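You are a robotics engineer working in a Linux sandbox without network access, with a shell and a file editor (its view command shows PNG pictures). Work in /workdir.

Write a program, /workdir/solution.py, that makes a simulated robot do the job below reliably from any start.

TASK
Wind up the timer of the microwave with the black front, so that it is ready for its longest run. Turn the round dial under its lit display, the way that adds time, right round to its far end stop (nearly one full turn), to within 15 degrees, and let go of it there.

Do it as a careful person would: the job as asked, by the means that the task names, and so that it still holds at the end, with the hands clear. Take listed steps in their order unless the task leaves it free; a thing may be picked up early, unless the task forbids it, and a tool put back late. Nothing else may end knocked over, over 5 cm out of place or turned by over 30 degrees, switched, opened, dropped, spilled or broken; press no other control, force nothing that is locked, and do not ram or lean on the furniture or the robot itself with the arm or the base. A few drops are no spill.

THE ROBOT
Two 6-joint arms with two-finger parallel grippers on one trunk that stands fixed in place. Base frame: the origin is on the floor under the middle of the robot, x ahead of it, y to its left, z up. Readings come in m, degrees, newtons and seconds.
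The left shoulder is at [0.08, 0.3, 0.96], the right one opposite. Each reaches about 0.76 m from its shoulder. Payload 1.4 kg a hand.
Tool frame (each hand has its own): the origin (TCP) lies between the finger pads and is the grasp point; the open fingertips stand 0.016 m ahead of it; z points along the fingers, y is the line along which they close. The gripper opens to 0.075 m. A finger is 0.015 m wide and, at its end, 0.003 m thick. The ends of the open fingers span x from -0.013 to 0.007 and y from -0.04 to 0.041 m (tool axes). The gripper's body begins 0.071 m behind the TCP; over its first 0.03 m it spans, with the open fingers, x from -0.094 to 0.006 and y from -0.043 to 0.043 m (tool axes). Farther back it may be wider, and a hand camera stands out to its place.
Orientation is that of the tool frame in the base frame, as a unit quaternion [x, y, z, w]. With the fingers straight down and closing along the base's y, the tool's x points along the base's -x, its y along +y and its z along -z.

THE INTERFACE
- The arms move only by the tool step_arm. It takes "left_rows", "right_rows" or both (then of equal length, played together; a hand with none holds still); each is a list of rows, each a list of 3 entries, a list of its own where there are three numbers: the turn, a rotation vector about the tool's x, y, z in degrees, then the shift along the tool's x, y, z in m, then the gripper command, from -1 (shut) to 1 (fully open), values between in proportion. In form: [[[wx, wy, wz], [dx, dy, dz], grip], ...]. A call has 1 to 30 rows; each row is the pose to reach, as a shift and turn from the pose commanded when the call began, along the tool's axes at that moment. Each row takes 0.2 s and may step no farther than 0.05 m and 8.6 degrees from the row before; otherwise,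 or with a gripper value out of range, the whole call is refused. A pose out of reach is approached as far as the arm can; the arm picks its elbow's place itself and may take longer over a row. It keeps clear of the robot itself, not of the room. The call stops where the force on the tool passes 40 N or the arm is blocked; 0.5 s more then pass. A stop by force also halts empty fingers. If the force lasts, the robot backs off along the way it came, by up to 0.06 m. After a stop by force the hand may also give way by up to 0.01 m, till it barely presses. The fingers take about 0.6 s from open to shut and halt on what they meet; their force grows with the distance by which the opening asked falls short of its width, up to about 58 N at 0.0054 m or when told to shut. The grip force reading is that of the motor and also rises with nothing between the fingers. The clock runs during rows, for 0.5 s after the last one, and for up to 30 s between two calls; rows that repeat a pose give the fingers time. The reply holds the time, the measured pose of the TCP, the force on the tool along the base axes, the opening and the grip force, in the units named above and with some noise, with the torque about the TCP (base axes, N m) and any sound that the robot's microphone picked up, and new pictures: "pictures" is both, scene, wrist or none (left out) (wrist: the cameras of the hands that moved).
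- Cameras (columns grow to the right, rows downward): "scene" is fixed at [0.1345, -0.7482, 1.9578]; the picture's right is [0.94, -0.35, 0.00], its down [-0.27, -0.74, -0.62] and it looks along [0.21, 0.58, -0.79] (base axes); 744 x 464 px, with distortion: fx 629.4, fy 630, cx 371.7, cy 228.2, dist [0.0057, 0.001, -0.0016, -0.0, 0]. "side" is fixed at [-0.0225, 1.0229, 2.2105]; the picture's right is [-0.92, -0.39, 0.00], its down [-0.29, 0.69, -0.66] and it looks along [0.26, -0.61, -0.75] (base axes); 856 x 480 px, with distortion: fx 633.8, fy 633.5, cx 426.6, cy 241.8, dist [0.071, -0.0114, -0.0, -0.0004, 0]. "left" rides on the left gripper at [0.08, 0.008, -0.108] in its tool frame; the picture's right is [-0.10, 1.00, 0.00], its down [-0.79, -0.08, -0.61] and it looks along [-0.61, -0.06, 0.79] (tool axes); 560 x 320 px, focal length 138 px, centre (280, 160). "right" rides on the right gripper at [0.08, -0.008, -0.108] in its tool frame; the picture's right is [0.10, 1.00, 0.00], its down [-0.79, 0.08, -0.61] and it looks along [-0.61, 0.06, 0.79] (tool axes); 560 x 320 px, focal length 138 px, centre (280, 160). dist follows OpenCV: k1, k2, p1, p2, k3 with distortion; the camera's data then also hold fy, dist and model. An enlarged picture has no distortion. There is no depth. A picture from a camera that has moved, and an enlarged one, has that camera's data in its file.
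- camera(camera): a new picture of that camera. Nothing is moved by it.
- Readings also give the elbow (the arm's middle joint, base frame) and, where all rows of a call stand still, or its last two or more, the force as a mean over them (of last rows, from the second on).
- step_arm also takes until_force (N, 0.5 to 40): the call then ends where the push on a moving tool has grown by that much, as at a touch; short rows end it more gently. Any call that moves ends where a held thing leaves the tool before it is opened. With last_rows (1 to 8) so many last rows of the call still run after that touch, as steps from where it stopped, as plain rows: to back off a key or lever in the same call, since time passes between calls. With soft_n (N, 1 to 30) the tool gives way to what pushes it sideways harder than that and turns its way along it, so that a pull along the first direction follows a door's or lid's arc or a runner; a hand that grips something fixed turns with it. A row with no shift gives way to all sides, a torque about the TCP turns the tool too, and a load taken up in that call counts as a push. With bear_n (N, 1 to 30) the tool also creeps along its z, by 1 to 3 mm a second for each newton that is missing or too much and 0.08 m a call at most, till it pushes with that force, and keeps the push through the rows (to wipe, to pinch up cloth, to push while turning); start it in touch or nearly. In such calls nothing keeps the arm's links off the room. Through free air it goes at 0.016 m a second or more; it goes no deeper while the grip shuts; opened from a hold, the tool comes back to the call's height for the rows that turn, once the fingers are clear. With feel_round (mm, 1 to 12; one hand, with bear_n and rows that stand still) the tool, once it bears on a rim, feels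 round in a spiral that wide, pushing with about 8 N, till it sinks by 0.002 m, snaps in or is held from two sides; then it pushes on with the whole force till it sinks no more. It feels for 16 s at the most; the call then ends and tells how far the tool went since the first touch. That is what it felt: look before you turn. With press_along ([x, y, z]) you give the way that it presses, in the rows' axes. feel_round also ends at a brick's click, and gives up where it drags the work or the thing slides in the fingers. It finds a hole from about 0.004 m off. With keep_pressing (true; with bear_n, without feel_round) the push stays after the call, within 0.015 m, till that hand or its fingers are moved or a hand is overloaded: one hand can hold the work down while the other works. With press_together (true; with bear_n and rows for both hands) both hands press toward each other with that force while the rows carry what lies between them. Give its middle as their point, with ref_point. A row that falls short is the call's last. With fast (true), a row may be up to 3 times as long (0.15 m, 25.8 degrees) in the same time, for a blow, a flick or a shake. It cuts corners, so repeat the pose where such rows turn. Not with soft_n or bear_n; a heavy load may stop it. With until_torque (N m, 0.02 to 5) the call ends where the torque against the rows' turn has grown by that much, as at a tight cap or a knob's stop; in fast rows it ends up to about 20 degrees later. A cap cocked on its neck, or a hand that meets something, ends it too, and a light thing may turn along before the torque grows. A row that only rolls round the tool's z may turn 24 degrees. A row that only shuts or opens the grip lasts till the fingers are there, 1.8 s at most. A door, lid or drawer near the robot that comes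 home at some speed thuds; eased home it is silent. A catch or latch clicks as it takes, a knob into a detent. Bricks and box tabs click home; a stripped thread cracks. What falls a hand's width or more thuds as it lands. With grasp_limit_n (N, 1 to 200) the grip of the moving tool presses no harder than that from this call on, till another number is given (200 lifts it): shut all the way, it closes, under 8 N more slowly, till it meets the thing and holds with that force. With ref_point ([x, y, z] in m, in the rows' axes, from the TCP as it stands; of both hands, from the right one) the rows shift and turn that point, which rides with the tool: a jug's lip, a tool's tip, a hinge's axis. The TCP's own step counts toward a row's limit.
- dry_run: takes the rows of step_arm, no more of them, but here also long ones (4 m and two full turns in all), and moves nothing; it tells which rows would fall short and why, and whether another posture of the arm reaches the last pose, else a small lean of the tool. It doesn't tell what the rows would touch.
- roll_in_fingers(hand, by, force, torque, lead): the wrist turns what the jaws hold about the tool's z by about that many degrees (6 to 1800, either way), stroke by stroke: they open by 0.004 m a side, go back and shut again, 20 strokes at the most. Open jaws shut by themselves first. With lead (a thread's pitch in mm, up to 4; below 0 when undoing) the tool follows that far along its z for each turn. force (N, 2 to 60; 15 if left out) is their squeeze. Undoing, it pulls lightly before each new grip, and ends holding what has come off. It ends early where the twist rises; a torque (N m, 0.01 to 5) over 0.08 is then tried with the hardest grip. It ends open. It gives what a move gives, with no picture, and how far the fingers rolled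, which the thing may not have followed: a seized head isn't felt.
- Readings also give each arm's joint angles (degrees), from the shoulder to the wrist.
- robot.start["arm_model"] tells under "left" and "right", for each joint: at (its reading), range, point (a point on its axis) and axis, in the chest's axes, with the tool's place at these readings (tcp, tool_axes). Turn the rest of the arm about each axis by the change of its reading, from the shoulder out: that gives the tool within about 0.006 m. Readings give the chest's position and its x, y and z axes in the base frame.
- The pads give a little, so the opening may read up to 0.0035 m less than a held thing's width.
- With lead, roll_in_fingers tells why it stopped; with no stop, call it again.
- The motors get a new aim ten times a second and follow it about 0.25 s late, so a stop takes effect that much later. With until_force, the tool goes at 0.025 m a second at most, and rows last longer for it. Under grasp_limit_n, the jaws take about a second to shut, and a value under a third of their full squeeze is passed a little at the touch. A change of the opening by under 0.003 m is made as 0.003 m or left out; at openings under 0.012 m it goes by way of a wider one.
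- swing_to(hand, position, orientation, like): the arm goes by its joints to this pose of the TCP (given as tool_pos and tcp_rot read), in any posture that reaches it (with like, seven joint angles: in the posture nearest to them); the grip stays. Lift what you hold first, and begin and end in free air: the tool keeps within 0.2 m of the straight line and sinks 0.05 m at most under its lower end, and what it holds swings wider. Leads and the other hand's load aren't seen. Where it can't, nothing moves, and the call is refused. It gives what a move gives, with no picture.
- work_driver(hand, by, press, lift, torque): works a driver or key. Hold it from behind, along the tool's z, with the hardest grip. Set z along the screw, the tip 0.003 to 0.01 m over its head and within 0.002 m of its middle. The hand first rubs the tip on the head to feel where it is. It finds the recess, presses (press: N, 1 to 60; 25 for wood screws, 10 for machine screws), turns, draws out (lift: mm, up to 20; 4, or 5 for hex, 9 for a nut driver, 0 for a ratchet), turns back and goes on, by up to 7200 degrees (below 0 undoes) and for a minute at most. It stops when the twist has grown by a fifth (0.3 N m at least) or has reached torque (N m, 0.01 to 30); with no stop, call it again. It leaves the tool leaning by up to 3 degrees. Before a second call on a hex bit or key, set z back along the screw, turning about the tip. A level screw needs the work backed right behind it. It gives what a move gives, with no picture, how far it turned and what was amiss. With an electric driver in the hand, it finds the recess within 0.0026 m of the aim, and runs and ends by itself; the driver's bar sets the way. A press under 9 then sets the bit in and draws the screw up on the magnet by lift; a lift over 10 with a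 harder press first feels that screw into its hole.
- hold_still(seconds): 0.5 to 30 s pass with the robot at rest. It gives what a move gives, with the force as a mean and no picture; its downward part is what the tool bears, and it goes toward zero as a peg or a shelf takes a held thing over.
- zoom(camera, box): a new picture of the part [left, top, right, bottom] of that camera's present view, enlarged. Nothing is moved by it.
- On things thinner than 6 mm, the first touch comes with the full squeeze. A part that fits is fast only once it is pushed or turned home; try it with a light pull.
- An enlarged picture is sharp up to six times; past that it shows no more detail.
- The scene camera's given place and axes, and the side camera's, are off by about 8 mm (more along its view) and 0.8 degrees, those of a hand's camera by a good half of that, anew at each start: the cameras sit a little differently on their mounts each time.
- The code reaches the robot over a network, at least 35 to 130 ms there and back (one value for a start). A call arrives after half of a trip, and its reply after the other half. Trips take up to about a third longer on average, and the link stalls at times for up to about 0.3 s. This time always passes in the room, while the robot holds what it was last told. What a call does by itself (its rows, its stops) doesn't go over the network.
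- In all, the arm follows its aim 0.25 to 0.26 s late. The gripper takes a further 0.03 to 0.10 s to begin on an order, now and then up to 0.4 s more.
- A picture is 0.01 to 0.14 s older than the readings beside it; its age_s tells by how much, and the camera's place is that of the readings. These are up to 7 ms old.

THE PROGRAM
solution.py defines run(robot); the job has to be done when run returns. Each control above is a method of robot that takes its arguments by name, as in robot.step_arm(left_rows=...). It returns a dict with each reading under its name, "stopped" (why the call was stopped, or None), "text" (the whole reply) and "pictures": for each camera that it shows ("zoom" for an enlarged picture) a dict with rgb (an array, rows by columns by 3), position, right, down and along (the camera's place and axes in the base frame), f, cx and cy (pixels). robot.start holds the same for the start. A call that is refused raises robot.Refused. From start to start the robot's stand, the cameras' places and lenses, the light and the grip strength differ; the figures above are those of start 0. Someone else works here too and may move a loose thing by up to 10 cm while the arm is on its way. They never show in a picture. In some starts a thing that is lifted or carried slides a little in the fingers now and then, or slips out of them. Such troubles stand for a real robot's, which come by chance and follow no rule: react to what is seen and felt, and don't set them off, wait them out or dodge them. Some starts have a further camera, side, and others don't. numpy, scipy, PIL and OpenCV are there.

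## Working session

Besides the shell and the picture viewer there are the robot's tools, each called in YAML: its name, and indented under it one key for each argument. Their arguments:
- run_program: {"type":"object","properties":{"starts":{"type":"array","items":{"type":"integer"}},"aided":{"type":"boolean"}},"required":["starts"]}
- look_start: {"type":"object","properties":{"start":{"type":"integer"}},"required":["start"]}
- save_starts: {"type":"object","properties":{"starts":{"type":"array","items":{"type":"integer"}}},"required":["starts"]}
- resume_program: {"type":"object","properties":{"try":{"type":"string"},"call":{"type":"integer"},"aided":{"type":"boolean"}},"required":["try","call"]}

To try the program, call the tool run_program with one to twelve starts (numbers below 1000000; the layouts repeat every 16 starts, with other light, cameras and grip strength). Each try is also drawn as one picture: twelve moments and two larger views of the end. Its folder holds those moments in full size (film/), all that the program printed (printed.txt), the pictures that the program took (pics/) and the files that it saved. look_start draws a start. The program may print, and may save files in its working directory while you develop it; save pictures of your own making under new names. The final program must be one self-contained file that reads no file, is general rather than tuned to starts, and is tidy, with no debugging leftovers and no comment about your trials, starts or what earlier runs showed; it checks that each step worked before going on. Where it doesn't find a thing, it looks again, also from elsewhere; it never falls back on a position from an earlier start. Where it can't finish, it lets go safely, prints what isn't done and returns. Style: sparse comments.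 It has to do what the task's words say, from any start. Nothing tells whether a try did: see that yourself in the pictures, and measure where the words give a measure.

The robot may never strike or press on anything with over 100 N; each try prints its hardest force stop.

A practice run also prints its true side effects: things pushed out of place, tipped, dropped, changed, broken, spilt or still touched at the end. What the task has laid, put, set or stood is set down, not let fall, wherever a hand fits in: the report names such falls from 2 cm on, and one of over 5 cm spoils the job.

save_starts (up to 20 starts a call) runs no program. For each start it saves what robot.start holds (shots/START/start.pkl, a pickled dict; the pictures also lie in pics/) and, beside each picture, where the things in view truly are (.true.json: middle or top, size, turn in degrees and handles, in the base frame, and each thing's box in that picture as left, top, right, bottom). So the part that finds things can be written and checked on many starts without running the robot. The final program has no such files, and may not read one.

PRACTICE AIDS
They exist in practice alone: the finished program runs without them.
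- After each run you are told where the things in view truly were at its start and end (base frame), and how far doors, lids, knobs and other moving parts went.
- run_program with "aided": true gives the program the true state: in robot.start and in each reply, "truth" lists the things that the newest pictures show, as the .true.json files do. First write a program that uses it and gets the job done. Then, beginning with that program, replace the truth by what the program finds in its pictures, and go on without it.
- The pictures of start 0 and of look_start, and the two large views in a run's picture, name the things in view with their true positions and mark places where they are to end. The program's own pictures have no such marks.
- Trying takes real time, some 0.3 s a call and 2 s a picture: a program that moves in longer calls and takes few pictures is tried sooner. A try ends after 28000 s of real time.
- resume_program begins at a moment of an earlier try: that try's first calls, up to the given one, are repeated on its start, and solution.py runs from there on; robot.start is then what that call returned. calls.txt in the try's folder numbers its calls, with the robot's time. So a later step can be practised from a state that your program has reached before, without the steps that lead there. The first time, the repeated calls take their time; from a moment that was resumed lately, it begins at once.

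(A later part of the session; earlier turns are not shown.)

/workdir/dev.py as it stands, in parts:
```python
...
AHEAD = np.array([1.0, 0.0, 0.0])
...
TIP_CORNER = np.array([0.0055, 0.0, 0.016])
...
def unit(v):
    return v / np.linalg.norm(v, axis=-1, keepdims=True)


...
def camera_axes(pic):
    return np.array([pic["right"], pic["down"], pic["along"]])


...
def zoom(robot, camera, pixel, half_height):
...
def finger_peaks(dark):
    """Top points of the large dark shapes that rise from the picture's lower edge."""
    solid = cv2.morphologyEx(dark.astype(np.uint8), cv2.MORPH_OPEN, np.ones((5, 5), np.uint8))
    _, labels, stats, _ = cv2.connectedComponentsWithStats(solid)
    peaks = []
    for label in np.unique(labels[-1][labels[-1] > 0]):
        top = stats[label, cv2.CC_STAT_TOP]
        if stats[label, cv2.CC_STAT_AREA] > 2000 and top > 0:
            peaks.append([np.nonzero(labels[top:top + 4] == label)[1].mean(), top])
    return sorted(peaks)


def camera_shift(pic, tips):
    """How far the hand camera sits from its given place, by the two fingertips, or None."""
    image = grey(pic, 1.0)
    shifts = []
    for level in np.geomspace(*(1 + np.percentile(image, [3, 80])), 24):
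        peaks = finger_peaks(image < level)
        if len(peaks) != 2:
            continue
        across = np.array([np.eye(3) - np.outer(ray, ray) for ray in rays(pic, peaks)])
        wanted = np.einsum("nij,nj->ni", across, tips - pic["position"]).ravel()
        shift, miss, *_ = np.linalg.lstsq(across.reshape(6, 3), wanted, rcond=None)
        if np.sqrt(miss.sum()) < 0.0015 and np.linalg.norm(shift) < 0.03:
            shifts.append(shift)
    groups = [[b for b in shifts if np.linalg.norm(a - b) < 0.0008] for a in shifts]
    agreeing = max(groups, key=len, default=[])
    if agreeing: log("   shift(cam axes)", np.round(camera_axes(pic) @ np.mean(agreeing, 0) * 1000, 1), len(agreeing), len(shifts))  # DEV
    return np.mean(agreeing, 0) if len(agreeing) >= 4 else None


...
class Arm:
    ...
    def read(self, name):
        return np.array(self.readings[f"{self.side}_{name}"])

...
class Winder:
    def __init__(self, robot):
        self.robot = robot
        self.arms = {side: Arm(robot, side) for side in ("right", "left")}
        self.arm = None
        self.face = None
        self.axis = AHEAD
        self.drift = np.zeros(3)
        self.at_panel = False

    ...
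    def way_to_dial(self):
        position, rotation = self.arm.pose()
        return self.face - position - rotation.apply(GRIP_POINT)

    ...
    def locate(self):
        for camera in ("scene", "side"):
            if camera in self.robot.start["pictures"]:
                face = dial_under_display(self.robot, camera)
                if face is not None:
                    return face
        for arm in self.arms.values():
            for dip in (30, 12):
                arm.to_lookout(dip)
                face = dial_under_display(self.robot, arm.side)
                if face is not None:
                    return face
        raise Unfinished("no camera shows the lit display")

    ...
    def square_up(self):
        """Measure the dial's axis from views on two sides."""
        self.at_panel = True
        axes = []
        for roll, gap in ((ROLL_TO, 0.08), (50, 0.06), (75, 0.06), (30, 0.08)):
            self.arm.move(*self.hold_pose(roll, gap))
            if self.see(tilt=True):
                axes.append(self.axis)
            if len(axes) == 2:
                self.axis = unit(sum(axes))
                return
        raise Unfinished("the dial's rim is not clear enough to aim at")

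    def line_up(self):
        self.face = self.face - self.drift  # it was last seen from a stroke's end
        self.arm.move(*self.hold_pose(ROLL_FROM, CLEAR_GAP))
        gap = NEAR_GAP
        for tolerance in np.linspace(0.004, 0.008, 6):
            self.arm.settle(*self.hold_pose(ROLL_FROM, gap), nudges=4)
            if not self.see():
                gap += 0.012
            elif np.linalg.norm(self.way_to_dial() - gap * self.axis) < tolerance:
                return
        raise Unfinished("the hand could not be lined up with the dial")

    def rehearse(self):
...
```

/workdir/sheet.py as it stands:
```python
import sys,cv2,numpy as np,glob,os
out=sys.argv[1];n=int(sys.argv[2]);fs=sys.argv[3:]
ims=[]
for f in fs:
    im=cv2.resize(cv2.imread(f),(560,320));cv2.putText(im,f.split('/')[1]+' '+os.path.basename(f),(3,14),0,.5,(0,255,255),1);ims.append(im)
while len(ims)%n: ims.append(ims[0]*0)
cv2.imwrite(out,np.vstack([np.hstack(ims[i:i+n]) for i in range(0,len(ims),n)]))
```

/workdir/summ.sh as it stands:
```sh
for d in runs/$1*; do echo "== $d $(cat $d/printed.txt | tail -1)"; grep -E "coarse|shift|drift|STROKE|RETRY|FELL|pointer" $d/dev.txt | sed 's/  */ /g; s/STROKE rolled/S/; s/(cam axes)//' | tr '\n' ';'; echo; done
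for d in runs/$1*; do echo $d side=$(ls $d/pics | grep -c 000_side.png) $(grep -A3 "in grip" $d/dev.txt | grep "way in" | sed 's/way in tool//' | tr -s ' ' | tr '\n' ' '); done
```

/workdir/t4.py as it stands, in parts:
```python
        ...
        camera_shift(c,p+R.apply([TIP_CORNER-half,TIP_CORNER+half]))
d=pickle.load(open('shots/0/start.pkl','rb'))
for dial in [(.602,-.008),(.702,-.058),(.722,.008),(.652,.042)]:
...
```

```bash
cd /workdir && sed -n 20,100p runs/008_start35/dev.txt | cut -c1-110
```

```text
     t 13.8 p [ 591.4   37.6 1061.5] lag [ 0.6 -2.5 -6.1] j6 -6.6 F [-0.1 -0.6 -2.2] M [-0.03 -0.11 -0.03] w 0
     t 14.9 p [ 603.8   43.6 1078.9] lag [-3.4  1.2  5.6] j6 -6.6 F [-8.3  4.9 -2. ] M [-0.03 -0.06  0.06] w 0
     t 15.9 p [ 609.1   41.  1064.7] lag [-4.1  1.3  0.5] j6 -6.7 F [-7.7  5.2  0.6] M [ 0.12  0.07 -0.02] w 0
     t 16.7 p [ 611.5   40.1 1070. ] lag [-3.1  1.   2.8] j6 -6.7 F [-8.8  6.  -1.3] M [ 0.   -0.06  0.06] w 0
   rim 0.93 [ 649.6   40.4 1073.9] 
   way in tool [ 0.4 -0.1 31.2]
     t 21.2 p [ 614.7   40.7 1076.7] lag [0.1 1.6 9.5] j6 -98.1 F [0.1 1.3 1.1] M [-0.06  0.   -0.04] w 0.0751
   rim 1.0 [ 643.    37.4 1069.3] 
   way in tool [-1.8 -8.1 20.9]
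drift [-10.   -0.9  -8. ]
     t 22.1 p [ 589.3   38.7 1054.3] lag [  3.3  -0.8 -13.6] j6 -98.1 F [ 7.2 -4.8 -2.4] M [ 0.03  0.13 -0.05]
   rim 0.98 [ 643.7   38.9 1071.7] 
   way in tool [ 4.8 17.  47.5]
   pointer 0 70.1 -1.3
     t 25.2 p [ 597.9   36.3 1070.1] lag [ 1.1 -3.  -4.9] j6 -6.6 F [ 1.6 -2.8 -0.8] M [ 0.   -0.08  0.  ] w 0
     t 26.3 p [ 609.2   42.7 1087. ] lag [-3.6  0.6  7.3] j6 -6.6 F [-4.8  2.8 -0.4] M [-0.02 -0.09  0.05] w 0
     t 27.3 p [ 616.1   40.2 1072.4] lag [-3.2  0.8  2.4] j6 -6.6 F [-5.7  3.  -0.8] M [ 0.05 -0.03  0.03] w 0
     t 28.1 p [ 617.3   39.8 1076.9] lag [-2.6  0.9  4.1] j6 -6.6 F [-6.6  2.9  0. ] M [ 0.07 -0.07  0.02] w 0
   rim 0.95 [ 649.7   40.2 1073.6] 
   way in tool [ 7.5 -0.5 25.3]
     t 29.2 p [ 616.    39.7 1072.9] lag [-0.1  0.7  6.5] j6 -6.6 F [ 1.  -0.3  1.8] M [0.05 0.01 0.04] w 0.07
     t 29.9 p [ 613.7   40.  1065.6] lag [0.3 0.8 2.1] j6 -6.6 F [-0.2  0.3  1.4] M [ 0.05  0.05 -0.02] w 0.07
     t 30.7 p [ 613.5   39.7 1066. ] lag [ 0.8  0.6 -0.8] j6 -6.6 F [ 1.5 -1.3 -0.3] M [ 0.05 -0.03 -0.01] w 0
     t 31.5 p [ 613.5   39.7 1065.9] lag [ 1.4  0.4 -3.8] j6 -6.6 F [ 0.2 -0.6 -1.3] M [-0.01 -0.05 -0.01] w 0
   rim 0.97 [ 647.9   38.3 1074.7] 
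   way in tool [-5.  -1.2 27.6]
     t 32.4 p [ 612.6   39.3 1064.4] lag [ 2.5  1.4 -9.3] j6 -6.6 F [ 1.3 -0.8 -2.1] M [ 0.03 -0.04 -0.03] w 0
     t 33.2 p [ 611.    38.8 1068.2] lag [  2.3   2.  -10.7] j6 -6.6 F [ 3.  -1.5 -2.4] M [ 0.01 -0.07 -0.07] 
     t 33.9 p [ 611.8   38.3 1069.3] lag [  3.    2.1 -11.7] j6 -6.6 F [-4.1  3.  -3.2] M [-0.02 -0.11  0.02] 
   rim 0.95 [ 648.4   37.6 1075.5] 
   way in tool [-2.7 -0.8 29.7]
     t 35.6 p [ 630.9   36.  1088.3] lag [-3.1  0.3  4.8] j6 -6.6 F [-6.2  2.6 -1. ] M [ 0.03 -0.06  0.  ] w 0
     t 36.8 p [ 639.2   37.7 1071.8] lag [-3.8  0.5  1.8] j6 -6.7 F [-5.3  2.9  0. ] M [0.09 0.08 0.06] w 0.07
     t 39.4 p [ 641.6   39.  1073.1] lag [-1.4  1.8  3.1] j6 -6.5 F [ 1.5 -1.4  1.6] M [ 0.05 -0.06  0.12] w 0
     t 46.5 p [ 636.6   36.9 1069.9] lag [3.5 0.6 8. ] j6 -98.2 F [ 6.  -0.6  1.3] M [-0.09  0.02  0.07] w 0.0
   in grip:
   rim 0.81 [ 641.9   37.2 1069.6] 
   way in tool [ 3.3 -0.6 -1.7]
     t 47.6 p [ 633.9   38.7 1069.5] lag [0.8 2.4 7.6] j6 -98.1 F [-0.7  1.6  0.9] M [ 0.02  0.06 -0.08] w 0.0
     t 49.0 p [ 594.3   36.4 1052.6] lag [ 3.5  0.8 -8. ] j6 -98.2 F [ 4.5 -4.5 -1.2] M [-0.01  0.04 -0.02] w 
     t 49.8 p [ 592.8   40.3 1068.8] lag [ 1.4  0.6 -5.3] j6 -98.2 F [ 5.5 -4.9 -1.9] M [-0.01 -0.02  0.01] w 
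   rim 0.95 [ 644.3   39.6 1070.6] 
   way in tool [ 1.4  0.6 44.5]
   pointer 89 91.3 -0.8
STROKE rolled 91 False gained 89 wound 89
     t 52.9 p [ 598.    37.7 1069.9] lag [ 0.6 -2.2 -4. ] j6 -6.6 F [ 1.1 -1.1  0.9] M [ 0.09  0.04 -0.03] w 0
     t 54.0 p [ 610.1   42.3 1084. ] lag [-3.7  0.3  6.2] j6 -6.7 F [-6.8  3.1 -0.6] M [-0.01 -0.08  0.02] w 0
     t 55.0 p [ 616.8   41.  1072.4] lag [-3.2  0.7  2.7] j6 -6.7 F [-4.9  2.4 -0.4] M [0.08 0.05 0.04] w 0.07
     t 55.8 p [ 617.6   40.4 1075.6] lag [-2.8  0.8  4.1] j6 -6.7 F [-4.7  1.9 -0.3] M [ 0.05 -0.05  0.03] w 0
   rim 0.96 [ 649.7   40.3 1073.8] 
   way in tool [ 5.9 -0.9 25. ]
     t 56.9 p [ 616.    40.2 1072.1] lag [-0.3  1.   5.6] j6 -6.7 F [ 0.8 -1.7  2.7] M [0.13 0.03 0.01] w 0.07
     t 57.6 p [ 613.8   39.8 1066. ] lag [0.2 0.8 1.6] j6 -6.6 F [ 2.6 -1.1  1.5] M [ 0.11  0.06 -0.06] w 0.07
     t 58.4 p [ 613.6   39.5 1066.3] lag [ 0.9  0.4 -1.2] j6 -6.6 F [ 3.1 -1.   0.1] M [ 0.05  0.03 -0.01] w 0
     t 59.2 p [ 613.7   39.6 1066.4] lag [ 1.6  0.1 -4. ] j6 -6.6 F [ 2.5 -1.8  0.2] M [ 0.02 -0.03  0.01] w 0
   rim 0.98 [ 647.8   37.7 1075. ] 
   way in tool [-4.9 -1.6 27.3]
     t 60.2 p [ 612.5   38.8 1067.1] lag [ 2.8  1.1 -7.1] j6 -6.6 F [-0.4  0.9 -1.9] M [-0.03 -0.1  -0.05] w 0
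     t 60.9 p [ 610.8   38.3 1067.4] lag [  2.4   1.8 -10. ] j6 -6.6 F [ 0.5  0.6 -2.4] M [-0.05 -0.05 -0.05] 
     t 61.7 p [ 611.1   37.4 1069.3] lag [  2.6   1.6 -11.1] j6 -6.6 F [-2.1  2.4 -2.8] M [ 0.   -0.07 -0.01] 
   rim 0.97 [ 648.    37.4 1075.1] 
   way in tool [-2.2 -0.  30. ]
     t 63.4 p [ 630.9   36.  1088. ] lag [-3.2  0.1  5.4] j6 -6.7 F [-2.2  0.3 -0.7] M [ 0.01 -0.07  0.06] w 0
     t 64.5 p [ 638.8   38.  1070.3] lag [-4.   0.8  1.4] j6 -6.7 F [-5.6  2.2 -0.9] M [0.12 0.05 0.05] w 0.07
     t 67.1 p [ 640.2   39.8 1071.5] lag [-2.6  2.6  2.6] j6 -6.5 F [-4.6  2.7  0.4] M [-0.09 -0.09 -0.1 ] w 0
     t 73.6 p [ 635.    38.3 1069.5] lag [2.2 2.1 8.6] j6 -98.3 F [ 3.8 -0.3  1.3] M [-0.07  0.11  0.02] w 0.0
   in grip:
   rim 0.8 [ 642.1   37.  1069.2] 
   way in tool [ 1.6 -0.4  0.1]
     t 75.1 p [ 635.6   38.9 1070.3] lag [2.8 2.7 9.4] j6 -98.2 F [ 0.9 -0.2 -0.5] M [ 0.04 -0.03 -0.03] w 0.0
     t 76.5 p [ 592.7   36.2 1051.9] lag [ 4.3  0.6 -7.6] j6 -98.2 F [ 5.1 -3.7 -0.5] M [ 0.02  0.07 -0.04] w 
     t 77.2 p [ 592.7   40.2 1063.8] lag [ 1.7  0.7 -9.9] j6 -98.2 F [-0.2 -1.1 -4.2] M [-0.11 -0.1   0.04] w 
   rim 1.0 [ 645.1   41.2 1071.2] 
   way in tool [ 3.9  6.2 45.6]
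   pointer 178 132.0 -0.2
STROKE rolled 91 False gained 89 wound 178
     t 80.5 p [ 599.2   39.3 1069.5] lag [ 1.  -2.2 -4.9] j6 -6.7 F [ 7.5 -5.2 -1.1] M [0.08 0.05 0.02] w 0.07
     t 81.6 p [ 611.7   44.7 1086. ] lag [-2.7  1.   6.8] j6 -6.7 F [-0.7 -1.6 -0.6] M [-0.01 -0.11  0.11] w 0
     t 82.6 p [ 616.1   42.4 1071.7] lag [-3.8  1.2  1.8] j6 -6.7 F [-4.8  3.1  0.3] M [0.06 0.06 0.03] w 0.07
     t 83.3 p [ 618.4   41.7 1078.1] lag [-3.3  1.   5.4] j6 -6.7 F [-4.9  3.  -0.4] M [0.01 0.   0.04] w 0.07
     t 84.2 p [ 618.6   41.3 1077.2] lag [-2.9  0.5  7. ] j6 -6.7 F [ 1.8 -2.5  1. ] M [0.09 0.13 0.04] w 0.07
```

```bash
cd /workdir && python3 - <<'E'
s=open('dev.py').read()
s=s.replace("""        self.face = self.face - self.drift  # it was last seen from a stroke's end
""","""        self.face = self.face_at_grip
""")
s=s.replace("""            elif np.linalg.norm(self.way_to_dial() - gap * self.axis) < tolerance:
                return
""","""            elif np.linalg.norm(self.way_to_dial() - gap * self.axis) < tolerance:
                self.face_at_grip = self.face
                return
""")
s=s.replace("""                self.axis = unit(sum(axes))
                return
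""","""                self.face_at_grip, self.axis = self.face, unit(sum(axes))
                return
""")
s=s.replace("""        self.face = None
        self.axis = AHEAD
""","""        # Where the dial's face seems to be shifts a little with the arm's posture.
        self.face = self.face_at_grip = None
        self.axis = AHEAD
""")
open('dev.py','w').write(s)
t=s.replace('for camera in ("scene", "side"):','for camera in ():')
open('solution.py','w').write(t)
E
diff dev.py solution.py
```

```text
407c407
<         for camera in ("scene", "side"):
---
>         for camera in ():
```

run_program:
  starts: [32,33,34,47,51]

```text
start 32: the program ran to its end; ended at 125 s after 80 calls; force stops 0; side effects: none; picture: runs/009_start32/film.png
truly, at the start (base frame, m): microwave time dial middle [0.613, -0.008, 1.057], turned to 0.0 degrees (shut 0.0, open 330.0); soup cup middle [0.5, -0.18, 0.938], turned -107.0 degrees; ladle middle [0.49, -0.4, 0.943], turned -90.0 degrees; top wrap drawer middle [0.574, -0.375, 0.736], slid to 0.0 (shut 0.0, open 0.4); soup kettle heat dial middle [0.628, -0.38, 0.952], turned to 210.0 degrees (shut 210.0, open 0.0); soup cup middle [0.5, -0.6, 0.938], turned 99.0 degrees; microwave door middle [0.638, 0.236, 1.051], turned to 0.0 degrees (shut 0.0, open 100.0); catering can middle [0.578, 0.27, 0.592], turned -94.0 degrees; microwave start button middle [0.622, -0.03, 0.949], slid to -0.0 (shut 0.0, open 0.002); bun steamer power switch middle [0.619, 0.58, 0.975], turned to -18.0 degrees (shut -18.0, open 18.0); microwave stop button middle [0.622, 0.014, 0.949], slid to -0.0 (shut 0.0, open 0.002)
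truly, at the end (base frame, m): microwave time dial middle [0.613, -0.008, 1.057], turned to 329.6 degrees (shut 0.0, open 330.0); microwave stop button middle [0.622, 0.014, 0.949], slid to -0.0 (shut 0.0, open 0.002); microwave start button middle [0.622, -0.03, 0.949], slid to -0.0 (shut 0.0, open 0.002); soup cup middle [0.5, -0.18, 0.938], turned -107.0 degrees; microwave door middle [0.638, 0.236, 1.051], turned to 0.0 degrees (shut 0.0, open 100.0); catering can middle [0.578, 0.27, 0.592], turned -94.0 degrees; soup kettle heat dial middle [0.628, -0.38, 0.952], turned to 210.0 degrees (shut 210.0, open 0.0); bun steamer power switch middle [0.619, 0.58, 0.975], turned to -18.0 degrees (shut -18.0, open 18.0); microwave turntable middle [0.818, 0.228, 0.948], turned to 0.0 degrees (shut 0.0, open 90.0)
truly, parts that move: microwave time dial turns from 0 (shut) to 330 (open) degrees: 0 at the start, 0 to 329.6 on the way, 329.6 at the end; top wrap drawer slides from 0 (shut) to 400 (open) mm: 0 at the start, 0 to 0 on the way, 0 at the end; soup kettle heat dial turns from 210 (shut) to 0 (open) degrees: 210 at the start, 210 to 210 on the way, 210 at the end; microwave door turns from 0 (shut) to 100 (open) degrees: 0 at the start, 0 to 0 on the way, 0 at the end; microwave start button slides from 0 (shut) to 2 (open) mm: -0 at the start, -0 to -0 on the way, -0 at the end; bun steamer power switch turns from -18 (shut) to 18 (open) degrees: -18 at the start, -18 to -18 on the way, -18 at the end; microwave stop button slides from 0 (shut) to 2 (open) mm: -0 at the start, -0 to -0 on the way, -0 at the end; microwave turntable turns from 0 (shut) to 90 (open) degrees: 0 at the start, 0 to 0 on the way, 0 at the end
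The timer is wound to its end stop, 330 degrees round.

start 33: the program ran to its end; ended at 117 s after 78 calls; force stops 0; side effects: none; picture: runs/009_start33/film.png
truly, at the start (base frame, m): microwave time dial middle [0.713, -0.058, 1.057], turned to 0.0 degrees (shut 0.0, open 330.0); soup cup middle [0.6, -0.23, 0.938], turned -107.0 degrees; ladle middle [0.59, -0.45, 0.943], turned -90.0 degrees; top wrap drawer middle [0.674, -0.425, 0.736], slid to 0.0 (shut 0.0, open 0.4); soup kettle heat dial middle [0.728, -0.43, 0.952], turned to 210.0 degrees (shut 210.0, open 0.0); microwave door middle [0.738, 0.186, 1.051], turned to 0.0 degrees (shut 0.0, open 100.0); microwave start button middle [0.722, -0.08, 0.949], slid to -0.0 (shut 0.0, open 0.002); bun steamer power switch middle [0.719, 0.53, 0.975], turned to -18.0 degrees (shut -18.0, open 18.0); soup cup middle [0.6, -0.65, 0.938], turned 99.0 degrees; catering can middle [0.678, 0.22, 0.592], turned -94.0 degrees; microwave stop button middle [0.722, -0.036, 0.949], slid to -0.0 (shut 0.0, open 0.002); left can cupboard door middle [0.529, 0.474, 0.499], turned to 0.0 degrees (shut 0.0, open 100.0)
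truly, at the end (base frame, m): microwave time dial middle [0.713, -0.058, 1.057], turned to 330.0 degrees (shut 0.0, open 330.0); microwave stop button middle [0.722, -0.036, 0.949], slid to -0.0 (shut 0.0, open 0.002); microwave start button middle [0.722, -0.08, 0.949], slid to -0.0 (shut 0.0, open 0.002); soup cup middle [0.6, -0.23, 0.938], turned -107.0 degrees; microwave door middle [0.738, 0.186, 1.051], turned to 0.0 degrees (shut 0.0, open 100.0); bun steamer power switch middle [0.719, 0.53, 0.975], turned to -18.0 degrees (shut -18.0, open 18.0); catering can middle [0.678, 0.22, 0.592], turned -94.0 degrees; soup kettle heat dial middle [0.728, -0.43, 0.952], turned to 210.0 degrees (shut 210.0, open 0.0); microwave turntable middle [0.918, 0.178, 0.948], turned to 0.0 degrees (shut 0.0, open 90.0); left can cupboard door middle [0.529, 0.474, 0.499], turned to 0.0 degrees (shut 0.0, open 100.0)
truly, parts that move: microwave time dial turns from 0 (shut) to 330 (open) degrees: 0 at the start, 0 to 330 on the way, 330 at the end; top wrap drawer slides from 0 (shut) to 400 (open) mm: 0 at the start, 0 to 0 on the way, 0 at the end; soup kettle heat dial turns from 210 (shut) to 0 (open) degrees: 210 at the start, 210 to 210 on the way, 210 at the end; microwave door turns from 0 (shut) to 100 (open) degrees: 0 at the start, 0 to 0 on the way, 0 at the end; microwave start button slides from 0 (shut) to 2 (open) mm: -0 at the start, -0 to -0 on the way, -0 at the end; bun steamer power switch turns from -18 (shut) to 18 (open) degrees: -18 at the start, -18 to -18 on the way, -18 at the end; microwave stop button slides from 0 (shut) to 2 (open) mm: -0 at the start, -0 to -0 on the way, -0 at the end; left can cupboard door turns from 0 (shut) to 100 (open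) degrees: 0 at the start, 0 to 0 on the way, 0 at the end
The timer is wound to its end stop, 331 degrees round.

start 34: the program ran to its end; ended at 116 s after 78 calls; force stops 0; side effects: none; picture: runs/009_start34/film.png
truly, at the start (base frame, m): microwave time dial middle [0.713, -0.008, 1.057], turned to 0.0 degrees (shut 0.0, open 330.0); soup cup middle [0.6, -0.18, 0.938], turned -107.0 degrees; ladle middle [0.59, -0.4, 0.943], turned -90.0 degrees; top wrap drawer middle [0.674, -0.375, 0.736], slid to 0.0 (shut 0.0, open 0.4); soup kettle heat dial middle [0.728, -0.38, 0.952], turned to 210.0 degrees (shut 210.0, open 0.0); soup cup middle [0.6, -0.6, 0.938], turned 99.0 degrees; microwave door middle [0.738, 0.236, 1.051], turned to 0.0 degrees (shut 0.0, open 100.0); catering can middle [0.678, 0.27, 0.592], turned -94.0 degrees; microwave start button middle [0.722, -0.03, 0.949], slid to -0.0 (shut 0.0, open 0.002); bun steamer power switch middle [0.719, 0.58, 0.975], turned to -18.0 degrees (shut -18.0, open 18.0); microwave stop button middle [0.722, 0.014, 0.949], slid to -0.0 (shut 0.0, open 0.002)
truly, at the end (base frame, m): microwave time dial middle [0.713, -0.008, 1.057], turned to 329.4 degrees (shut 0.0, open 330.0); microwave start button middle [0.722, -0.03, 0.949], slid to -0.0 (shut 0.0, open 0.002); microwave stop button middle [0.722, 0.014, 0.949], slid to -0.0 (shut 0.0, open 0.002); soup cup middle [0.6, -0.18, 0.938], turned -107.0 degrees; microwave door middle [0.738, 0.236, 1.051], turned to 0.0 degrees (shut 0.0, open 100.0); catering can middle [0.678, 0.27, 0.592], turned -94.0 degrees; soup kettle heat dial middle [0.728, -0.38, 0.952], turned to 210.0 degrees (shut 210.0, open 0.0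); bun steamer power switch middle [0.719, 0.58, 0.975], turned to -18.0 degrees (shut -18.0, open 18.0); microwave turntable middle [0.918, 0.228, 0.948], turned to 0.0 degrees (shut 0.0, open 90.0)
truly, parts that move: microwave time dial turns from 0 (shut) to 330 (open) degrees: 0 at the start, 0 to 329.4 on the way, 329.4 at the end; top wrap drawer slides from 0 (shut) to 400 (open) mm: 0 at the start, 0 to 0 on the way, 0 at the end; soup kettle heat dial turns from 210 (shut) to 0 (open) degrees: 210 at the start, 210 to 210 on the way, 210 at the end; microwave door turns from 0 (shut) to 100 (open) degrees: 0 at the start, 0 to 0 on the way, 0 at the end; microwave start button slides from 0 (shut) to 2 (open) mm: -0 at the start, -0 to -0 on the way, -0 at the end; bun steamer power switch turns from -18 (shut) to 18 (open) degrees: -18 at the start, -18 to -18 on the way, -18 at the end; microwave stop button slides from 0 (shut) to 2 (open) mm: -0 at the start, -0 to -0 on the way, -0 at the end; microwave turntable turns from 0 (shut) to 90 (open) degrees: 0 at the start, 0 to 0 on the way, 0 at the end
The timer is wound to its end stop, 329 degrees round.

start 47: the program ran to its end; ended at 122 s after 78 calls; force stops 0; side effects: none; picture: runs/009_start47/film.png
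truly, at the start (base frame, m): microwave time dial middle [0.663, 0.042, 1.057], turned to 0.0 degrees (shut 0.0, open 330.0); ladle middle [0.54, -0.35, 0.943], turned -90.0 degrees; soup cup middle [0.55, -0.13, 0.938], turned -107.0 degrees; top wrap drawer middle [0.624, -0.325, 0.736], slid to 0.0 (shut 0.0, open 0.4); soup kettle heat dial middle [0.678, -0.33, 0.952], turned to 210.0 degrees (shut 210.0, open 0.0); soup cup middle [0.55, -0.55, 0.938], turned 99.0 degrees; microwave door middle [0.688, 0.286, 1.051], turned to 0.0 degrees (shut 0.0, open 100.0); microwave stop button middle [0.672, 0.064, 0.949], slid to -0.0 (shut 0.0, open 0.002); catering can middle [0.628, 0.32, 0.592], turned -94.0 degrees; microwave start button middle [0.672, 0.02, 0.949], slid to -0.0 (shut 0.0, open 0.002); right can cupboard door middle [0.479, 0.126, 0.499], turned to 0.0 degrees (shut 0.0, open 100.0); bun steamer power switch middle [0.669, 0.63, 0.975], turned to -18.0 degrees (shut -18.0, open 18.0)
truly, at the end (base frame, m): microwave time dial middle [0.663, 0.042, 1.057], turned to 329.8 degrees (shut 0.0, open 330.0); microwave start button middle [0.672, 0.02, 0.949], slid to -0.0 (shut 0.0, open 0.002); microwave stop button middle [0.672, 0.064, 0.949], slid to -0.0 (shut 0.0, open 0.002); soup cup middle [0.55, -0.13, 0.938], turned -107.0 degrees; microwave door middle [0.688, 0.286, 1.051], turned to 0.0 degrees (shut 0.0, open 100.0); catering can middle [0.628, 0.32, 0.592], turned -94.0 degrees; soup kettle heat dial middle [0.678, -0.33, 0.952], turned to 210.0 degrees (shut 210.0, open 0.0); right can cupboard door middle [0.479, 0.126, 0.499], turned to 0.0 degrees (shut 0.0, open 100.0); bun steamer power switch middle [0.669, 0.63, 0.975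], turned to -18.0 degrees (shut -18.0, open 18.0); microwave turntable middle [0.868, 0.278, 0.948], turned to 0.0 degrees (shut 0.0, open 90.0)
truly, parts that move: microwave time dial turns from 0 (shut) to 330 (open) degrees: 0 at the start, 0 to 329.8 on the way, 329.8 at the end; top wrap drawer slides from 0 (shut) to 400 (open) mm: 0 at the start, 0 to 0 on the way, 0 at the end; soup kettle heat dial turns from 210 (shut) to 0 (open) degrees: 210 at the start, 210 to 210 on the way, 210 at the end; microwave door turns from 0 (shut) to 100 (open) degrees: 0 at the start, 0 to 0 on the way, 0 at the end; microwave stop button slides from 0 (shut) to 2 (open) mm: -0 at the start, -0 to -0 on the way, -0 at the end; microwave start button slides from 0 (shut) to 2 (open) mm: -0 at the start, -0 to -0 on the way, -0 at the end; right can cupboard door turns from 0 (shut) to 100 (open) degrees: 0 at the start, 0 to 0 on the way, 0 at the end; bun steamer power switch turns from -18 (shut) to 18 (open) degrees: -18 at the start, -18 to -18 on the way, -18 at the end
The timer is wound to its end stop, 330 degrees round.

start 51: the program ran to its end; ended at 107 s after 78 calls; force stops 0; side effects: none; picture: runs/009_start51/film.png
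truly, at the start (base frame, m): microwave time dial middle [0.663, 0.042, 1.057], turned to 0.0 degrees (shut 0.0, open 330.0); ladle middle [0.54, -0.35, 0.943], turned -90.0 degrees; soup cup middle [0.55, -0.13, 0.938], turned -107.0 degrees; top wrap drawer middle [0.624, -0.325, 0.736], slid to 0.0 (shut 0.0, open 0.4); soup kettle heat dial middle [0.678, -0.33, 0.952], turned to 210.0 degrees (shut 210.0, open 0.0); soup cup middle [0.55, -0.55, 0.938], turned 99.0 degrees; microwave door middle [0.688, 0.286, 1.051], turned to 0.0 degrees (shut 0.0, open 100.0); microwave stop button middle [0.672, 0.064, 0.949], slid to -0.0 (shut 0.0, open 0.002); catering can middle [0.628, 0.32, 0.592], turned -94.0 degrees; microwave start button middle [0.672, 0.02, 0.949], slid to -0.0 (shut 0.0, open 0.002); right can cupboard door middle [0.479, 0.126, 0.499], turned to 0.0 degrees (shut 0.0, open 100.0); bun steamer power switch middle [0.669, 0.63, 0.975], turned to -18.0 degrees (shut -18.0, open 18.0)
truly, at the end (base frame, m): microwave time dial middle [0.663, 0.042, 1.057], turned to 329.6 degrees (shut 0.0, open 330.0); microwave stop button middle [0.672, 0.064, 0.949], slid to -0.0 (shut 0.0, open 0.002); microwave start button middle [0.672, 0.02, 0.949], slid to -0.0 (shut 0.0, open 0.002); soup cup middle [0.55, -0.13, 0.938], turned -107.0 degrees; microwave door middle [0.688, 0.286, 1.051], turned to 0.0 degrees (shut 0.0, open 100.0); catering can middle [0.628, 0.32, 0.592], turned -94.0 degrees; soup kettle heat dial middle [0.678, -0.33, 0.952], turned to 210.0 degrees (shut 210.0, open 0.0); right can cupboard door middle [0.479, 0.126, 0.499], turned to 0.0 degrees (shut 0.0, open 100.0); microwave turntable middle [0.868, 0.278, 0.948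], turned to 0.0 degrees (shut 0.0, open 90.0); bun steamer power switch middle [0.669, 0.63, 0.975], turned to -18.0 degrees (shut -18.0, open 18.0)
truly, parts that move: microwave time dial turns from 0 (shut) to 330 (open) degrees: 0 at the start, 0 to 329.6 on the way, 329.6 at the end; top wrap drawer slides from 0 (shut) to 400 (open) mm: 0 at the start, 0 to 0 on the way, 0 at the end; soup kettle heat dial turns from 210 (shut) to 0 (open) degrees: 210 at the start, 210 to 210 on the way, 210 at the end; microwave door turns from 0 (shut) to 100 (open) degrees: 0 at the start, 0 to 0 on the way, 0 at the end; microwave stop button slides from 0 (shut) to 2 (open) mm: -0 at the start, -0 to -0 on the way, -0 at the end; microwave start button slides from 0 (shut) to 2 (open) mm: -0 at the start, -0 to -0 on the way, -0 at the end; right can cupboard door turns from 0 (shut) to 100 (open) degrees: 0 at the start, 0 to 0 on the way, 0 at the end; bun steamer power switch turns from -18 (shut) to 18 (open) degrees: -18 at the start, -18 to -18 on the way, -18 at the end
The timer is wound to its end stop, 330 degrees round.
```

```bash
cd /workdir && bash summ.sh 009
```

```text
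== runs/009_start32 The timer is wound to its end stop, 330 degrees round.
coarse right [ 607. -15. 1047.]; shift [ 3.4 -2.4 -2.5] 2 5;RETRY tips; shift [ 3.1 -1.9 -4.7] 11 11;coarse right [ 608. -15. 1045.];coarse right [ 622. -14. 1045.];drift [-4.9 -3. -3.9]; pointer 2 87.1 -0.5; pointer 91 86.3 -1.1;S 91 False gained 89 wound 89; pointer 181 125.8 -0.3;S 91 False gained 90 wound 179; pointer 273 130.5 0.1;S 91 False gained 92 wound 271; pointer 332 112.9 0.3;S 69 True gained 59 wound 330;
== runs/009_start33 The timer is wound to its end stop, 331 degrees round.
coarse right [ 705. -67. 1070.]; shift [ 3.5 -2.5 8.3] 10 10;coarse right [ 706. -66. 1070.];coarse right [ 692. -61. 1067.];drift [-6.2 -2.9 -2.4]; pointer 5 45.1 -2.3; pointer 94 83.2 0.9;S 92 False gained 89 wound 89; pointer 183 124.1 0.3;S 91 False gained 89 wound 178; pointer 275 113.9 -0.0;S 91 False gained 92 wound 270;RETRY see; pointer 336 104.1 -0.0;S 60 True gained 61 wound 331;
== runs/009_start34 The timer is wound to its end stop, 329 degrees round.
coarse right [ 706. -5. 1064.]; shift [ 1.3 -1.7 4.1] 9 11;coarse right [ 708. -5. 1064.];coarse right [ 699. 2. 1062.];drift [-4.6 2.5 -7.7]; pointer 357 54.7 -1.4;RETRY see; pointer 86 105.8 0.2;S 92 False gained 89 wound 89;RETRY see; pointer 176 137.4 0.2;S 92 False gained 90 wound 179;RETRY see; pointer 267 121.5 -0.0;S 92 False gained 91 wound 270; pointer 326 106.8 -0.2;S 62 True gained 59 wound 329;
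== runs/009_start47 The timer is wound to its end stop, 330 degrees round.
coarse right [ 656. 35. 1041.]; shift [ 1.3 -2.7 -7.1] 4 5;coarse right [ 657. 35. 1041.];coarse right [ 674. 43. 1041.];drift [-3.3 3. -8.5]; pointer 357 67.6 -1.7;RETRY see; pointer 86 97.8 -0.7;S 92 False gained 89 wound 89;RETRY see; pointer 176 135.0 0.2;S 91 False gained 90 wound 179;RETRY see; pointer 267 131.8 -0.6;S 92 False gained 91 wound 270; pointer 327 105.5 -0.0;S 62 True gained 60 wound 330;
== runs/009_start51 The timer is wound to its end stop, 330 degrees round.
coarse right [ 654. 37. 1060.]; shift [ 3.4 -1.4 2.8] 7 8;coarse right [ 655. 38. 1060.];coarse right [ 654. 39. 1060.];drift [-5.9 -2.8 -2.5]; pointer 5 63.7 -1.3; pointer 94 90.3 -0.0;S 92 False gained 89 wound 89; pointer 184 132.0 -0.4;S 92 False gained 90 wound 179; pointer 275 115.3 0.6;S 91 False gained 91 wound 270; pointer 335 97.8 0.3;S 70 True gained 60 wound 330;
runs/009_start32 side=1 [ 1. 0.5 -2.8] [ 0.8 0.4 -1.8] [ 0.1 0.3 -2.4] [ 0.4 0.5 -0.8]
runs/009_start33 side=1 [ 1.6 0.6 -2.3] [ 3.5 0.8 -1.5] [ 0.2 0.3 -2.4]
runs/009_start34 side=1 [-0.1 0.8 -3.6]
runs/009_start47 side=1 [-1.7 0.3 -1.1]
runs/009_start51 side=1 [ 1.4 1.3 -2.6] [ 1.6 0.8 -2.8] [ 0.3 1. -2.2] [-2. 1.3 -1.9]
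```

```bash
cd /workdir && python3 - <<'E'
import glob,re
shares=[];out=0
for f in sorted(glob.glob('runs/00[6-9]*/dev.txt')):
    ingrip=False
    for l in open(f):
        if 'in grip' in l: ingrip=True
        elif l.strip().startswith('t '): ingrip=False
        elif not ingrip:
            if 'RETRY see' in l: print(f,'see retry outside of grip'); out+=1
            if l.strip().startswith('rim'): shares.append((float(l.split()[1]),f))
shares.sort(); print(len(shares), shares[:6], out)
d=[l.split()[1:] for f in glob.glob('runs/00[6-9]*/dev.txt') for l in open(f) if 'display' in l]
import numpy as np
d=np.array(d,float); print(d.min(0), d.max(0))
F=[(np.linalg.norm(np.array(re.search(r'F \[(.*?)\]',l).group(1).split(),float)),f) for f in glob.glob('runs/00[6-9]*/dev.txt') for l in open(f) if ' F [' in l]
print(sorted(F)[-4:])
L=[(np.linalg.norm(np.array(re.search(r'lag \[(.*?)\]',l).group(1).split(),float)),f) for f in glob.glob('runs/00[6-9]*/dev.txt') for l in open(f) if ' F [' in l]
print(sorted(L)[-6:])
E
cat t5.py | head -30
python3 sheet.py s.png 3 $(ls runs/009_start32/pics/*zoom.png | sed -n 2,3p) $(ls runs/009_start47/pics/*zoom.png | sed -n 2p) $(ls runs/008_start43/pics/*zoom.png | sed -n 2p) $(ls runs/008_start46/pics/*zoom.png | sed -n 2p) $(ls runs/009_start33/pics/*zoom.png | sed -n 2p)
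```

```text
453 [(0.93, 'runs/008_start35/dev.txt'), (0.93, 'runs/008_start46/dev.txt'), (0.94, 'runs/008_start39/dev.txt'), (0.94, 'runs/008_start39/dev.txt'), (0.94, 'runs/008_start46/dev.txt'), (0.94, 'runs/008_start46/dev.txt')] 0
[ 39.    453.      0.973] [9.900e+01 2.958e+03 1.039e+00]
[(np.float64(15.076803374721049), 'runs/007_start27/dev.txt'), (np.float64(15.122499793354272), 'runs/007_start29/dev.txt'), (np.float64(15.730861387730807), 'runs/007_start25/dev.txt'), (np.float64(15.776247969653621), 'runs/007_start26/dev.txt')]
[(np.float64(17.791290003819284), 'runs/009_start34/dev.txt'), (np.float64(20.004749436071425), 'runs/009_start32/dev.txt'), (np.float64(20.160357139693733), 'runs/009_start32/dev.txt'), (np.float64(20.71593589486123), 'runs/009_start32/dev.txt'), (np.float64(20.98427983038732), 'runs/009_start32/dev.txt'), (np.float64(21.247588098417197), 'runs/009_start32/dev.txt')]
import solution as S
from solution import *
import json,glob,time
S.DIAL_RADIUS=R=0.0198
def load(f,shift=(0,0,0)):
    c={k:(np.array(v) if isinstance(v,list) else v) for k,v in json.load(open(f[:-4]+'.json')).items()}
    c['rgb']=cv2.imread(f)[...,::-1].copy();c['position']=c['position']+np.array(shift)/1000@camera_axes(c);return c
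if __name__=='__main__':
  n=unit(np.array([1,-.035,.087]));ims=[]
  for i in (13,15,17,21,23,45,48,51,54,56):
    c=load(f'runs/005_start6/pics/{i:03d}_zoom.png',(-3.3,-2.7,8.3))
    print(i,end='');t=time.time();dial_in(c,np.array([.692,-.008,1.086]),n);t=time.time()-t
    x=brightest_disc(c,np.array([.692,-.008,1.086]),n)
    for band in (.003,.0015):
        edge=rim_rays(c,x,n,band)
        fit=least_squares(lambda x:1000*(np.linalg.norm(on_plane(c,edge,x,n)-x,axis=1)-R),x,loss='cauchy',f_scale=.3,x_scale='jac');x=fit.x
    print('     fixed',(abs(fit.fun)<.5).sum(),np.round(x*1000,1),round(t,2))
    tow=panel_axes(n)@(c['position']-x);a0=np.degrees(np.arctan2(*tow))
    deg=np.arange(-180,180,.4);radii=R+np.arange(-.004,.004,.00005)
    g=x+spokes(n,a0+deg)[:,None]*radii[:,None]
    im=sample(c,c['rgb'],g).transpose(1,0,2).copy()
    P=(on_plane(c,edge,x,n)-x)@panel_axes(n).T
    for p in P:
        cv2.circle(im,(int(((np.degrees(np.arctan2(*p))-a0+180)%360)/.4),int((np.hypot(*p)-radii[0])/.00005)),1,(255,0,0))
    im[80,::4]=(0,255,0);cv2.putText(im,str(i),(2,15),0,.5,(255,255,0));ims.append(im[:160])
  cv2.imwrite('s.png',np.hstack([np.vstack(ims[:5]),np.vstack(ims[5:])])[...,::-1])
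```

View /workdir/s.png

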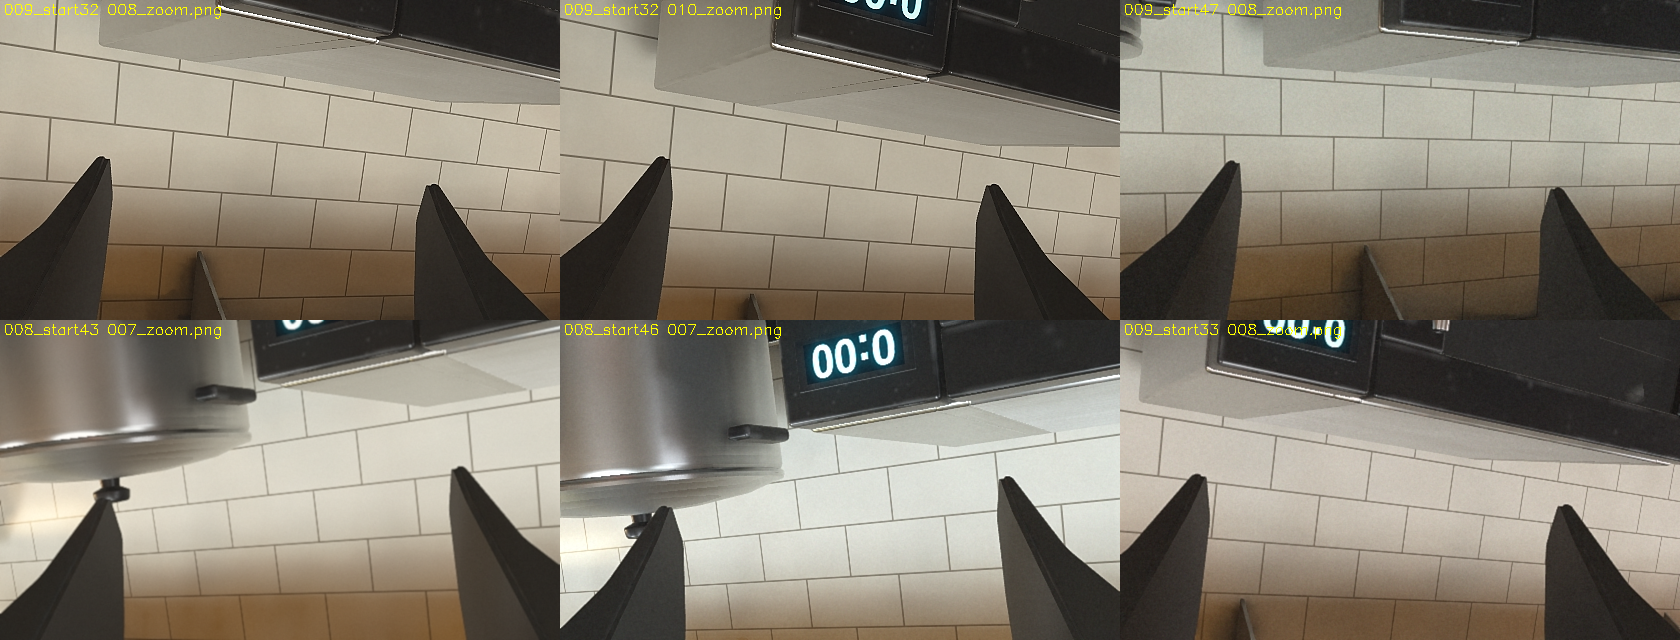

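```bash
cd /workdir && grep -n -B3 -A4 -E "lag \[.*-(19|2[0-9])\.[0-9 ]\]" runs/009_start32/dev.txt | cut -c1-130 | head -50; grep -n -i -m3 -E "short|reach" runs/004_start6/printed.txt runs/004_start6/dev.txt runs/005_start6/dev.txt runs/003*/printed.txt | cut -c1-300 | head
```

```text
grep: runs/004_start6/dev.txt: No such file or directory
grep: runs/005_start6/dev.txt: No such file or directory
```

```bash
cd /workdir && cat > t6.py <<'E'
import json,glob,pickle,sys,re
import dev as S
from dev import *
out=[]
S.log=lambda *a: out.append(a)
def load(f):
    c={k:(np.array(v) if isinstance(v,list) else v) for k,v in json.load(open(f[:-4]+'.json')).items()}
    c['rgb']=cv2.imread(f)[...,::-1].copy();return c
class R: start=pickle.load(open('shots/0/start.pkl','rb'))
for d in sorted(glob.glob('runs/00[6-9]*')+glob.glob('runs/01*')):
    txt=open(d+'/dev.txt').read()
    side='left' if 'coarse left' in txt else 'right'
    arm=Arm(R,side)
    n=txt.count('shift(cam')
    for f in sorted(glob.glob(d+'/pics/*zoom.png'))[1:1+n]:
        p=load(f)
        half=np.array([0,.039,0])
        tips=p['position']+(np.array([TIP_CORNER-half,TIP_CORNER+half])-arm.mount[0])@arm.mount[1:].T@camera_axes(p)
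        out.clear();camera_shift(p,tips);print(f[5:-9].replace('/pics/',' '),side,*(out[0][1:] if out else ()))
E
python3 t6.py > a.txt
python3 - <<'E'
s=open('dev.py').read()
s=s.replace('''    """Top points of the large dark shapes that rise from the picture's lower edge."""
    solid = cv2.morphologyEx(dark.astype(np.uint8), cv2.MORPH_OPEN, np.ones((5, 5), np.uint8))
''','''    """Top points of the large dark shapes that rise from the picture's lower corners."""
    solid = cv2.morphologyEx(dark.astype(np.uint8), cv2.MORPH_OPEN, np.ones((5, 5), np.uint8))
    corner = int(0.38 * solid.shape[1])
    solid[:, corner:-corner] = 0
''')
open('dev.py','w').write(s)
E
python3 t6.py | cut -d' ' -f4- > b.txt; paste a.txt b.txt
```

```text
006_start0 007 right [-3.3 -1.2  0.6] 3 3	[-3.3 -1.1  0.5] 9 14
006_start0 009 right [-3.3 -1.4  0.8] 8 11	[-3.3 -1.2  0.6] 18 22
006_start3 007 left [2.4 4.8 5.5] 5 5	[2.3 5.2 5. ] 20 21
006_start6 007 right [-3.2 -2.6  8.1] 9 11	[-3.2 -2.4  7.9] 18 21
006_start9 007 right [ 2.4 -1.4  6.6] 6 8	[ 2.4 -1.4  6.6] 6 8
007_start20 007 right [-5.  -1.1 -1.2] 8 10	[-5.  -0.7 -1.7] 18 22
007_start21 007 right [ 5.8 -1.8 -0.1] 4 4	[ 5.8 -1.6 -0.1] 10 12
007_start22 007 right [ 2.6 -5.4 -2.4] 9 10	[ 2.6 -5.2 -2.6] 17 19
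007_start23 007 right [ 1.7 -0.  -2.1] 5 5	[ 1.7  0.1 -2.1] 14 17
007_start24 007 right [ 2.  -2.8  3.5] 5 7	[ 2.  -2.4  3. ] 17 22
007_start25 007 right [ 2.2 -2.9 -6.4] 5 5	[ 2.2 -2.9 -6.4] 5 5
007_start26 007 right [ 7.5 -4.8  0. ] 3 3	[ 7.6 -4.6  0. ] 10 12
007_start26 009 right [ 7.5 -5.   0.4] 11 11	[ 7.5 -4.8  0.2] 19 21
007_start27 007 right [-0.5 -1.5  2.3] 4 5	[-0.5 -1.5  2.5] 10 12
007_start28 007 right [ 2.5  1.  -1.4] 8 9	[ 2.6  1.3 -1.9] 16 18
007_start29 007 right [4.2 3.4 4.2] 4 4	[4.2 3.6 4. ] 14 16
007_start30 007 right [ 5.4 -3.8  6.2] 5 5	[ 5.4 -3.7  6.1] 12 15
007_start31 007 right [ 3.5 -0.5 -4.4] 4 4	[ 3.5 -0.3 -4.4] 8 12
008_start31 007 left [-1.9 -2.4  5.2] 12 13	[-1.9 -2.3  5. ] 17 18
008_start35 007 left [0.7 3.3 1.3] 11 11	[0.7 3.4 1.3] 13 13
008_start39 007 left [-4.1 -5.6  4.7] 8 9	[-4.2 -5.4  4.4] 19 22
008_start43 007 left [ 0.4 -1.4  5.9] 5 5	[ 0.4 -1.4  5.9] 5 5
008_start46 007 left [ 2.1 -2.6  0.2] 13 13	[ 2.1 -2.6  0.2] 13 13
009_start32 008 right [ 3.3 -2.5 -2.9] 2 5	[ 3.1 -1.7 -5.2] 13 18
009_start32 010 right [ 3.  -2.  -4.8] 11 11	[ 3.  -1.9 -5. ] 19 21
009_start33 008 right [ 3.6 -2.7  8.3] 10 10	[ 3.6 -2.5  8.1] 21 22
009_start34 008 right [ 1.3 -1.6  3.7] 9 11	[ 1.3 -1.4  3.5] 19 21
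009_start47 008 right [ 1.4 -2.7 -7.4] 4 4	[ 1.4 -2.5 -7.5] 18 18
009_start51 008 right [ 3.  -1.2  3. ] 7 8	[ 3.1 -1.   2.6] 17 20
```

```bash
cd /workdir && python3 - <<'E'
import re,numpy as np
L=open('runs/009_start32/dev.txt').read().split('\n')
for i,l in enumerate(L):
    m=re.search(r'lag \[(.*?)\]',l)
    if m and np.linalg.norm(np.array(m.group(1).split(),float))>18:
        print('\n'.join(x[:110] for x in L[i-2:i+2]));print()
E
grep -rn -i -E "short|reach" runs/004_start6/calls.txt | cut -c1-300 | head -5; head -c 900 runs/004_start6/calls.txt
```

```text
     t 34.1 p [ 612.7  -10.7 1050.2] lag [ 5.3  4.4 12.9] j6 5.0 F [-6.6 -4.5 -1. ] M [ 0.   -0.01 -0.03] w 0.
     t 36.8 p [ 613.7  -11.3 1050.6] lag [ 6.3  3.8 13.3] j6 5.0 F [-3.3 -1.1  0.2] M [-0.06  0.06 -0.28] w 0.
     t 45.2 p [ 612.   -10.8 1050.3] lag [ 9.5  7.3 16.9] j6 96.1 F [3.7 1.2 3.4] M [-0.2   0.22  0.08] w 0.04
   in grip:

     t 57.0 p [ 611.9  -11.2 1049.9] lag [ 4.9  4.3 12.8] j6 5.3 F [-4.5 -2.1 -0.4] M [ 0.01 -0.06 -0.09] w 0.
     t 59.6 p [ 612.9  -11.3 1049.9] lag [ 5.9  4.2 12.8] j6 5.3 F [-4.  -2.9  0.5] M [ 0.02  0.02 -0.01] w 0.
     t 70.0 p [ 611.7  -11.4 1050.3] lag [ 9.7  7.1 17.2] j6 96.3 F [5.5 3.2 1.1] M [-0.04 -0.07 -0.08] w 0.04
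   in grip:

     t 81.8 p [ 612.8  -10.9 1050.2] lag [ 4.6  3.9 12.4] j6 4.8 F [-6.1 -4.4 -0.6] M [ 0.03 -0.09 -0.03] w 0.
     t 84.6 p [ 612.9  -11.4 1049.4] lag [ 4.7  3.4 11.6] j6 5.1 F [-6.3 -3.1  0.6] M [ 0.06 -0.07  0.02] w 0.
     t 94.7 p [ 612.5  -11.  1050.4] lag [ 9.2  6.8 16.6] j6 96.2 F [2.3 1.7 2.4] M [-0.18  0.07  0.  ] w 0.04
   in grip:

   rim 0.83 [ 617.1  -13.9 1050.3] 
   way in tool [ 0.1  0.3 -2.4]
     t 95.9 p [ 612.6  -12.5 1050.7] lag [ 9.3  5.3 16.9] j6 96.9 F [1.7 0.8 2.3] M [-0.09  0.06  0.02] w 0.07
     t 97.6 p [ 565.   -13.  1033.8] lag [11.   4.7 -0.7] j6 97.0 F [ 5.8  2.5 -1.8] M [-0.07  0.08  0.02] w 0

     t 106.5 p [ 612.1  -11.9 1050.9] lag [ 5.3  4.  13.9] j6 5.0 F [-4.8 -3.2 -0.3] M [ 0.03 -0.02 -0.02] w 0
     t 109.2 p [ 612.7  -11.5 1050.2] lag [ 5.9  4.4 13.2] j6 5.0 F [-2.9 -1.8  0.4] M [ 0.05 -0.05  0.09] w 0
     t 117.7 p [ 611.6  -12.  1050.7] lag [ 9.7  6.9 17.6] j6 73.1 F [-1.3 -0.1 -1. ] M [ 0.05 -0.23 -0.03] w 
   in grip:

1 0.1 s zoom
2 1.4 s step_arm
3 3.2 s step_arm
4 6.0 s step_arm
5 6.0 s zoom
6 9.3 s step_arm
7 9.4 s camera
8 9.5 s zoom
9 9.6 s zoom
10 10.9 s step_arm
11 11.0 s zoom
12 12.1 s step_arm
13 12.2 s zoom
14 15.2 s step_arm
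15 15.3 s zoom
16 17.4 s step_arm
17 18.2 s step_arm
18 19.4 s step_arm
19 20.3 s step_arm
20 21.1 s step_arm
21 21.9 s step_arm
22 22.7 s step_arm
23 23.6 s step_arm
24 23.6 s zoom
```

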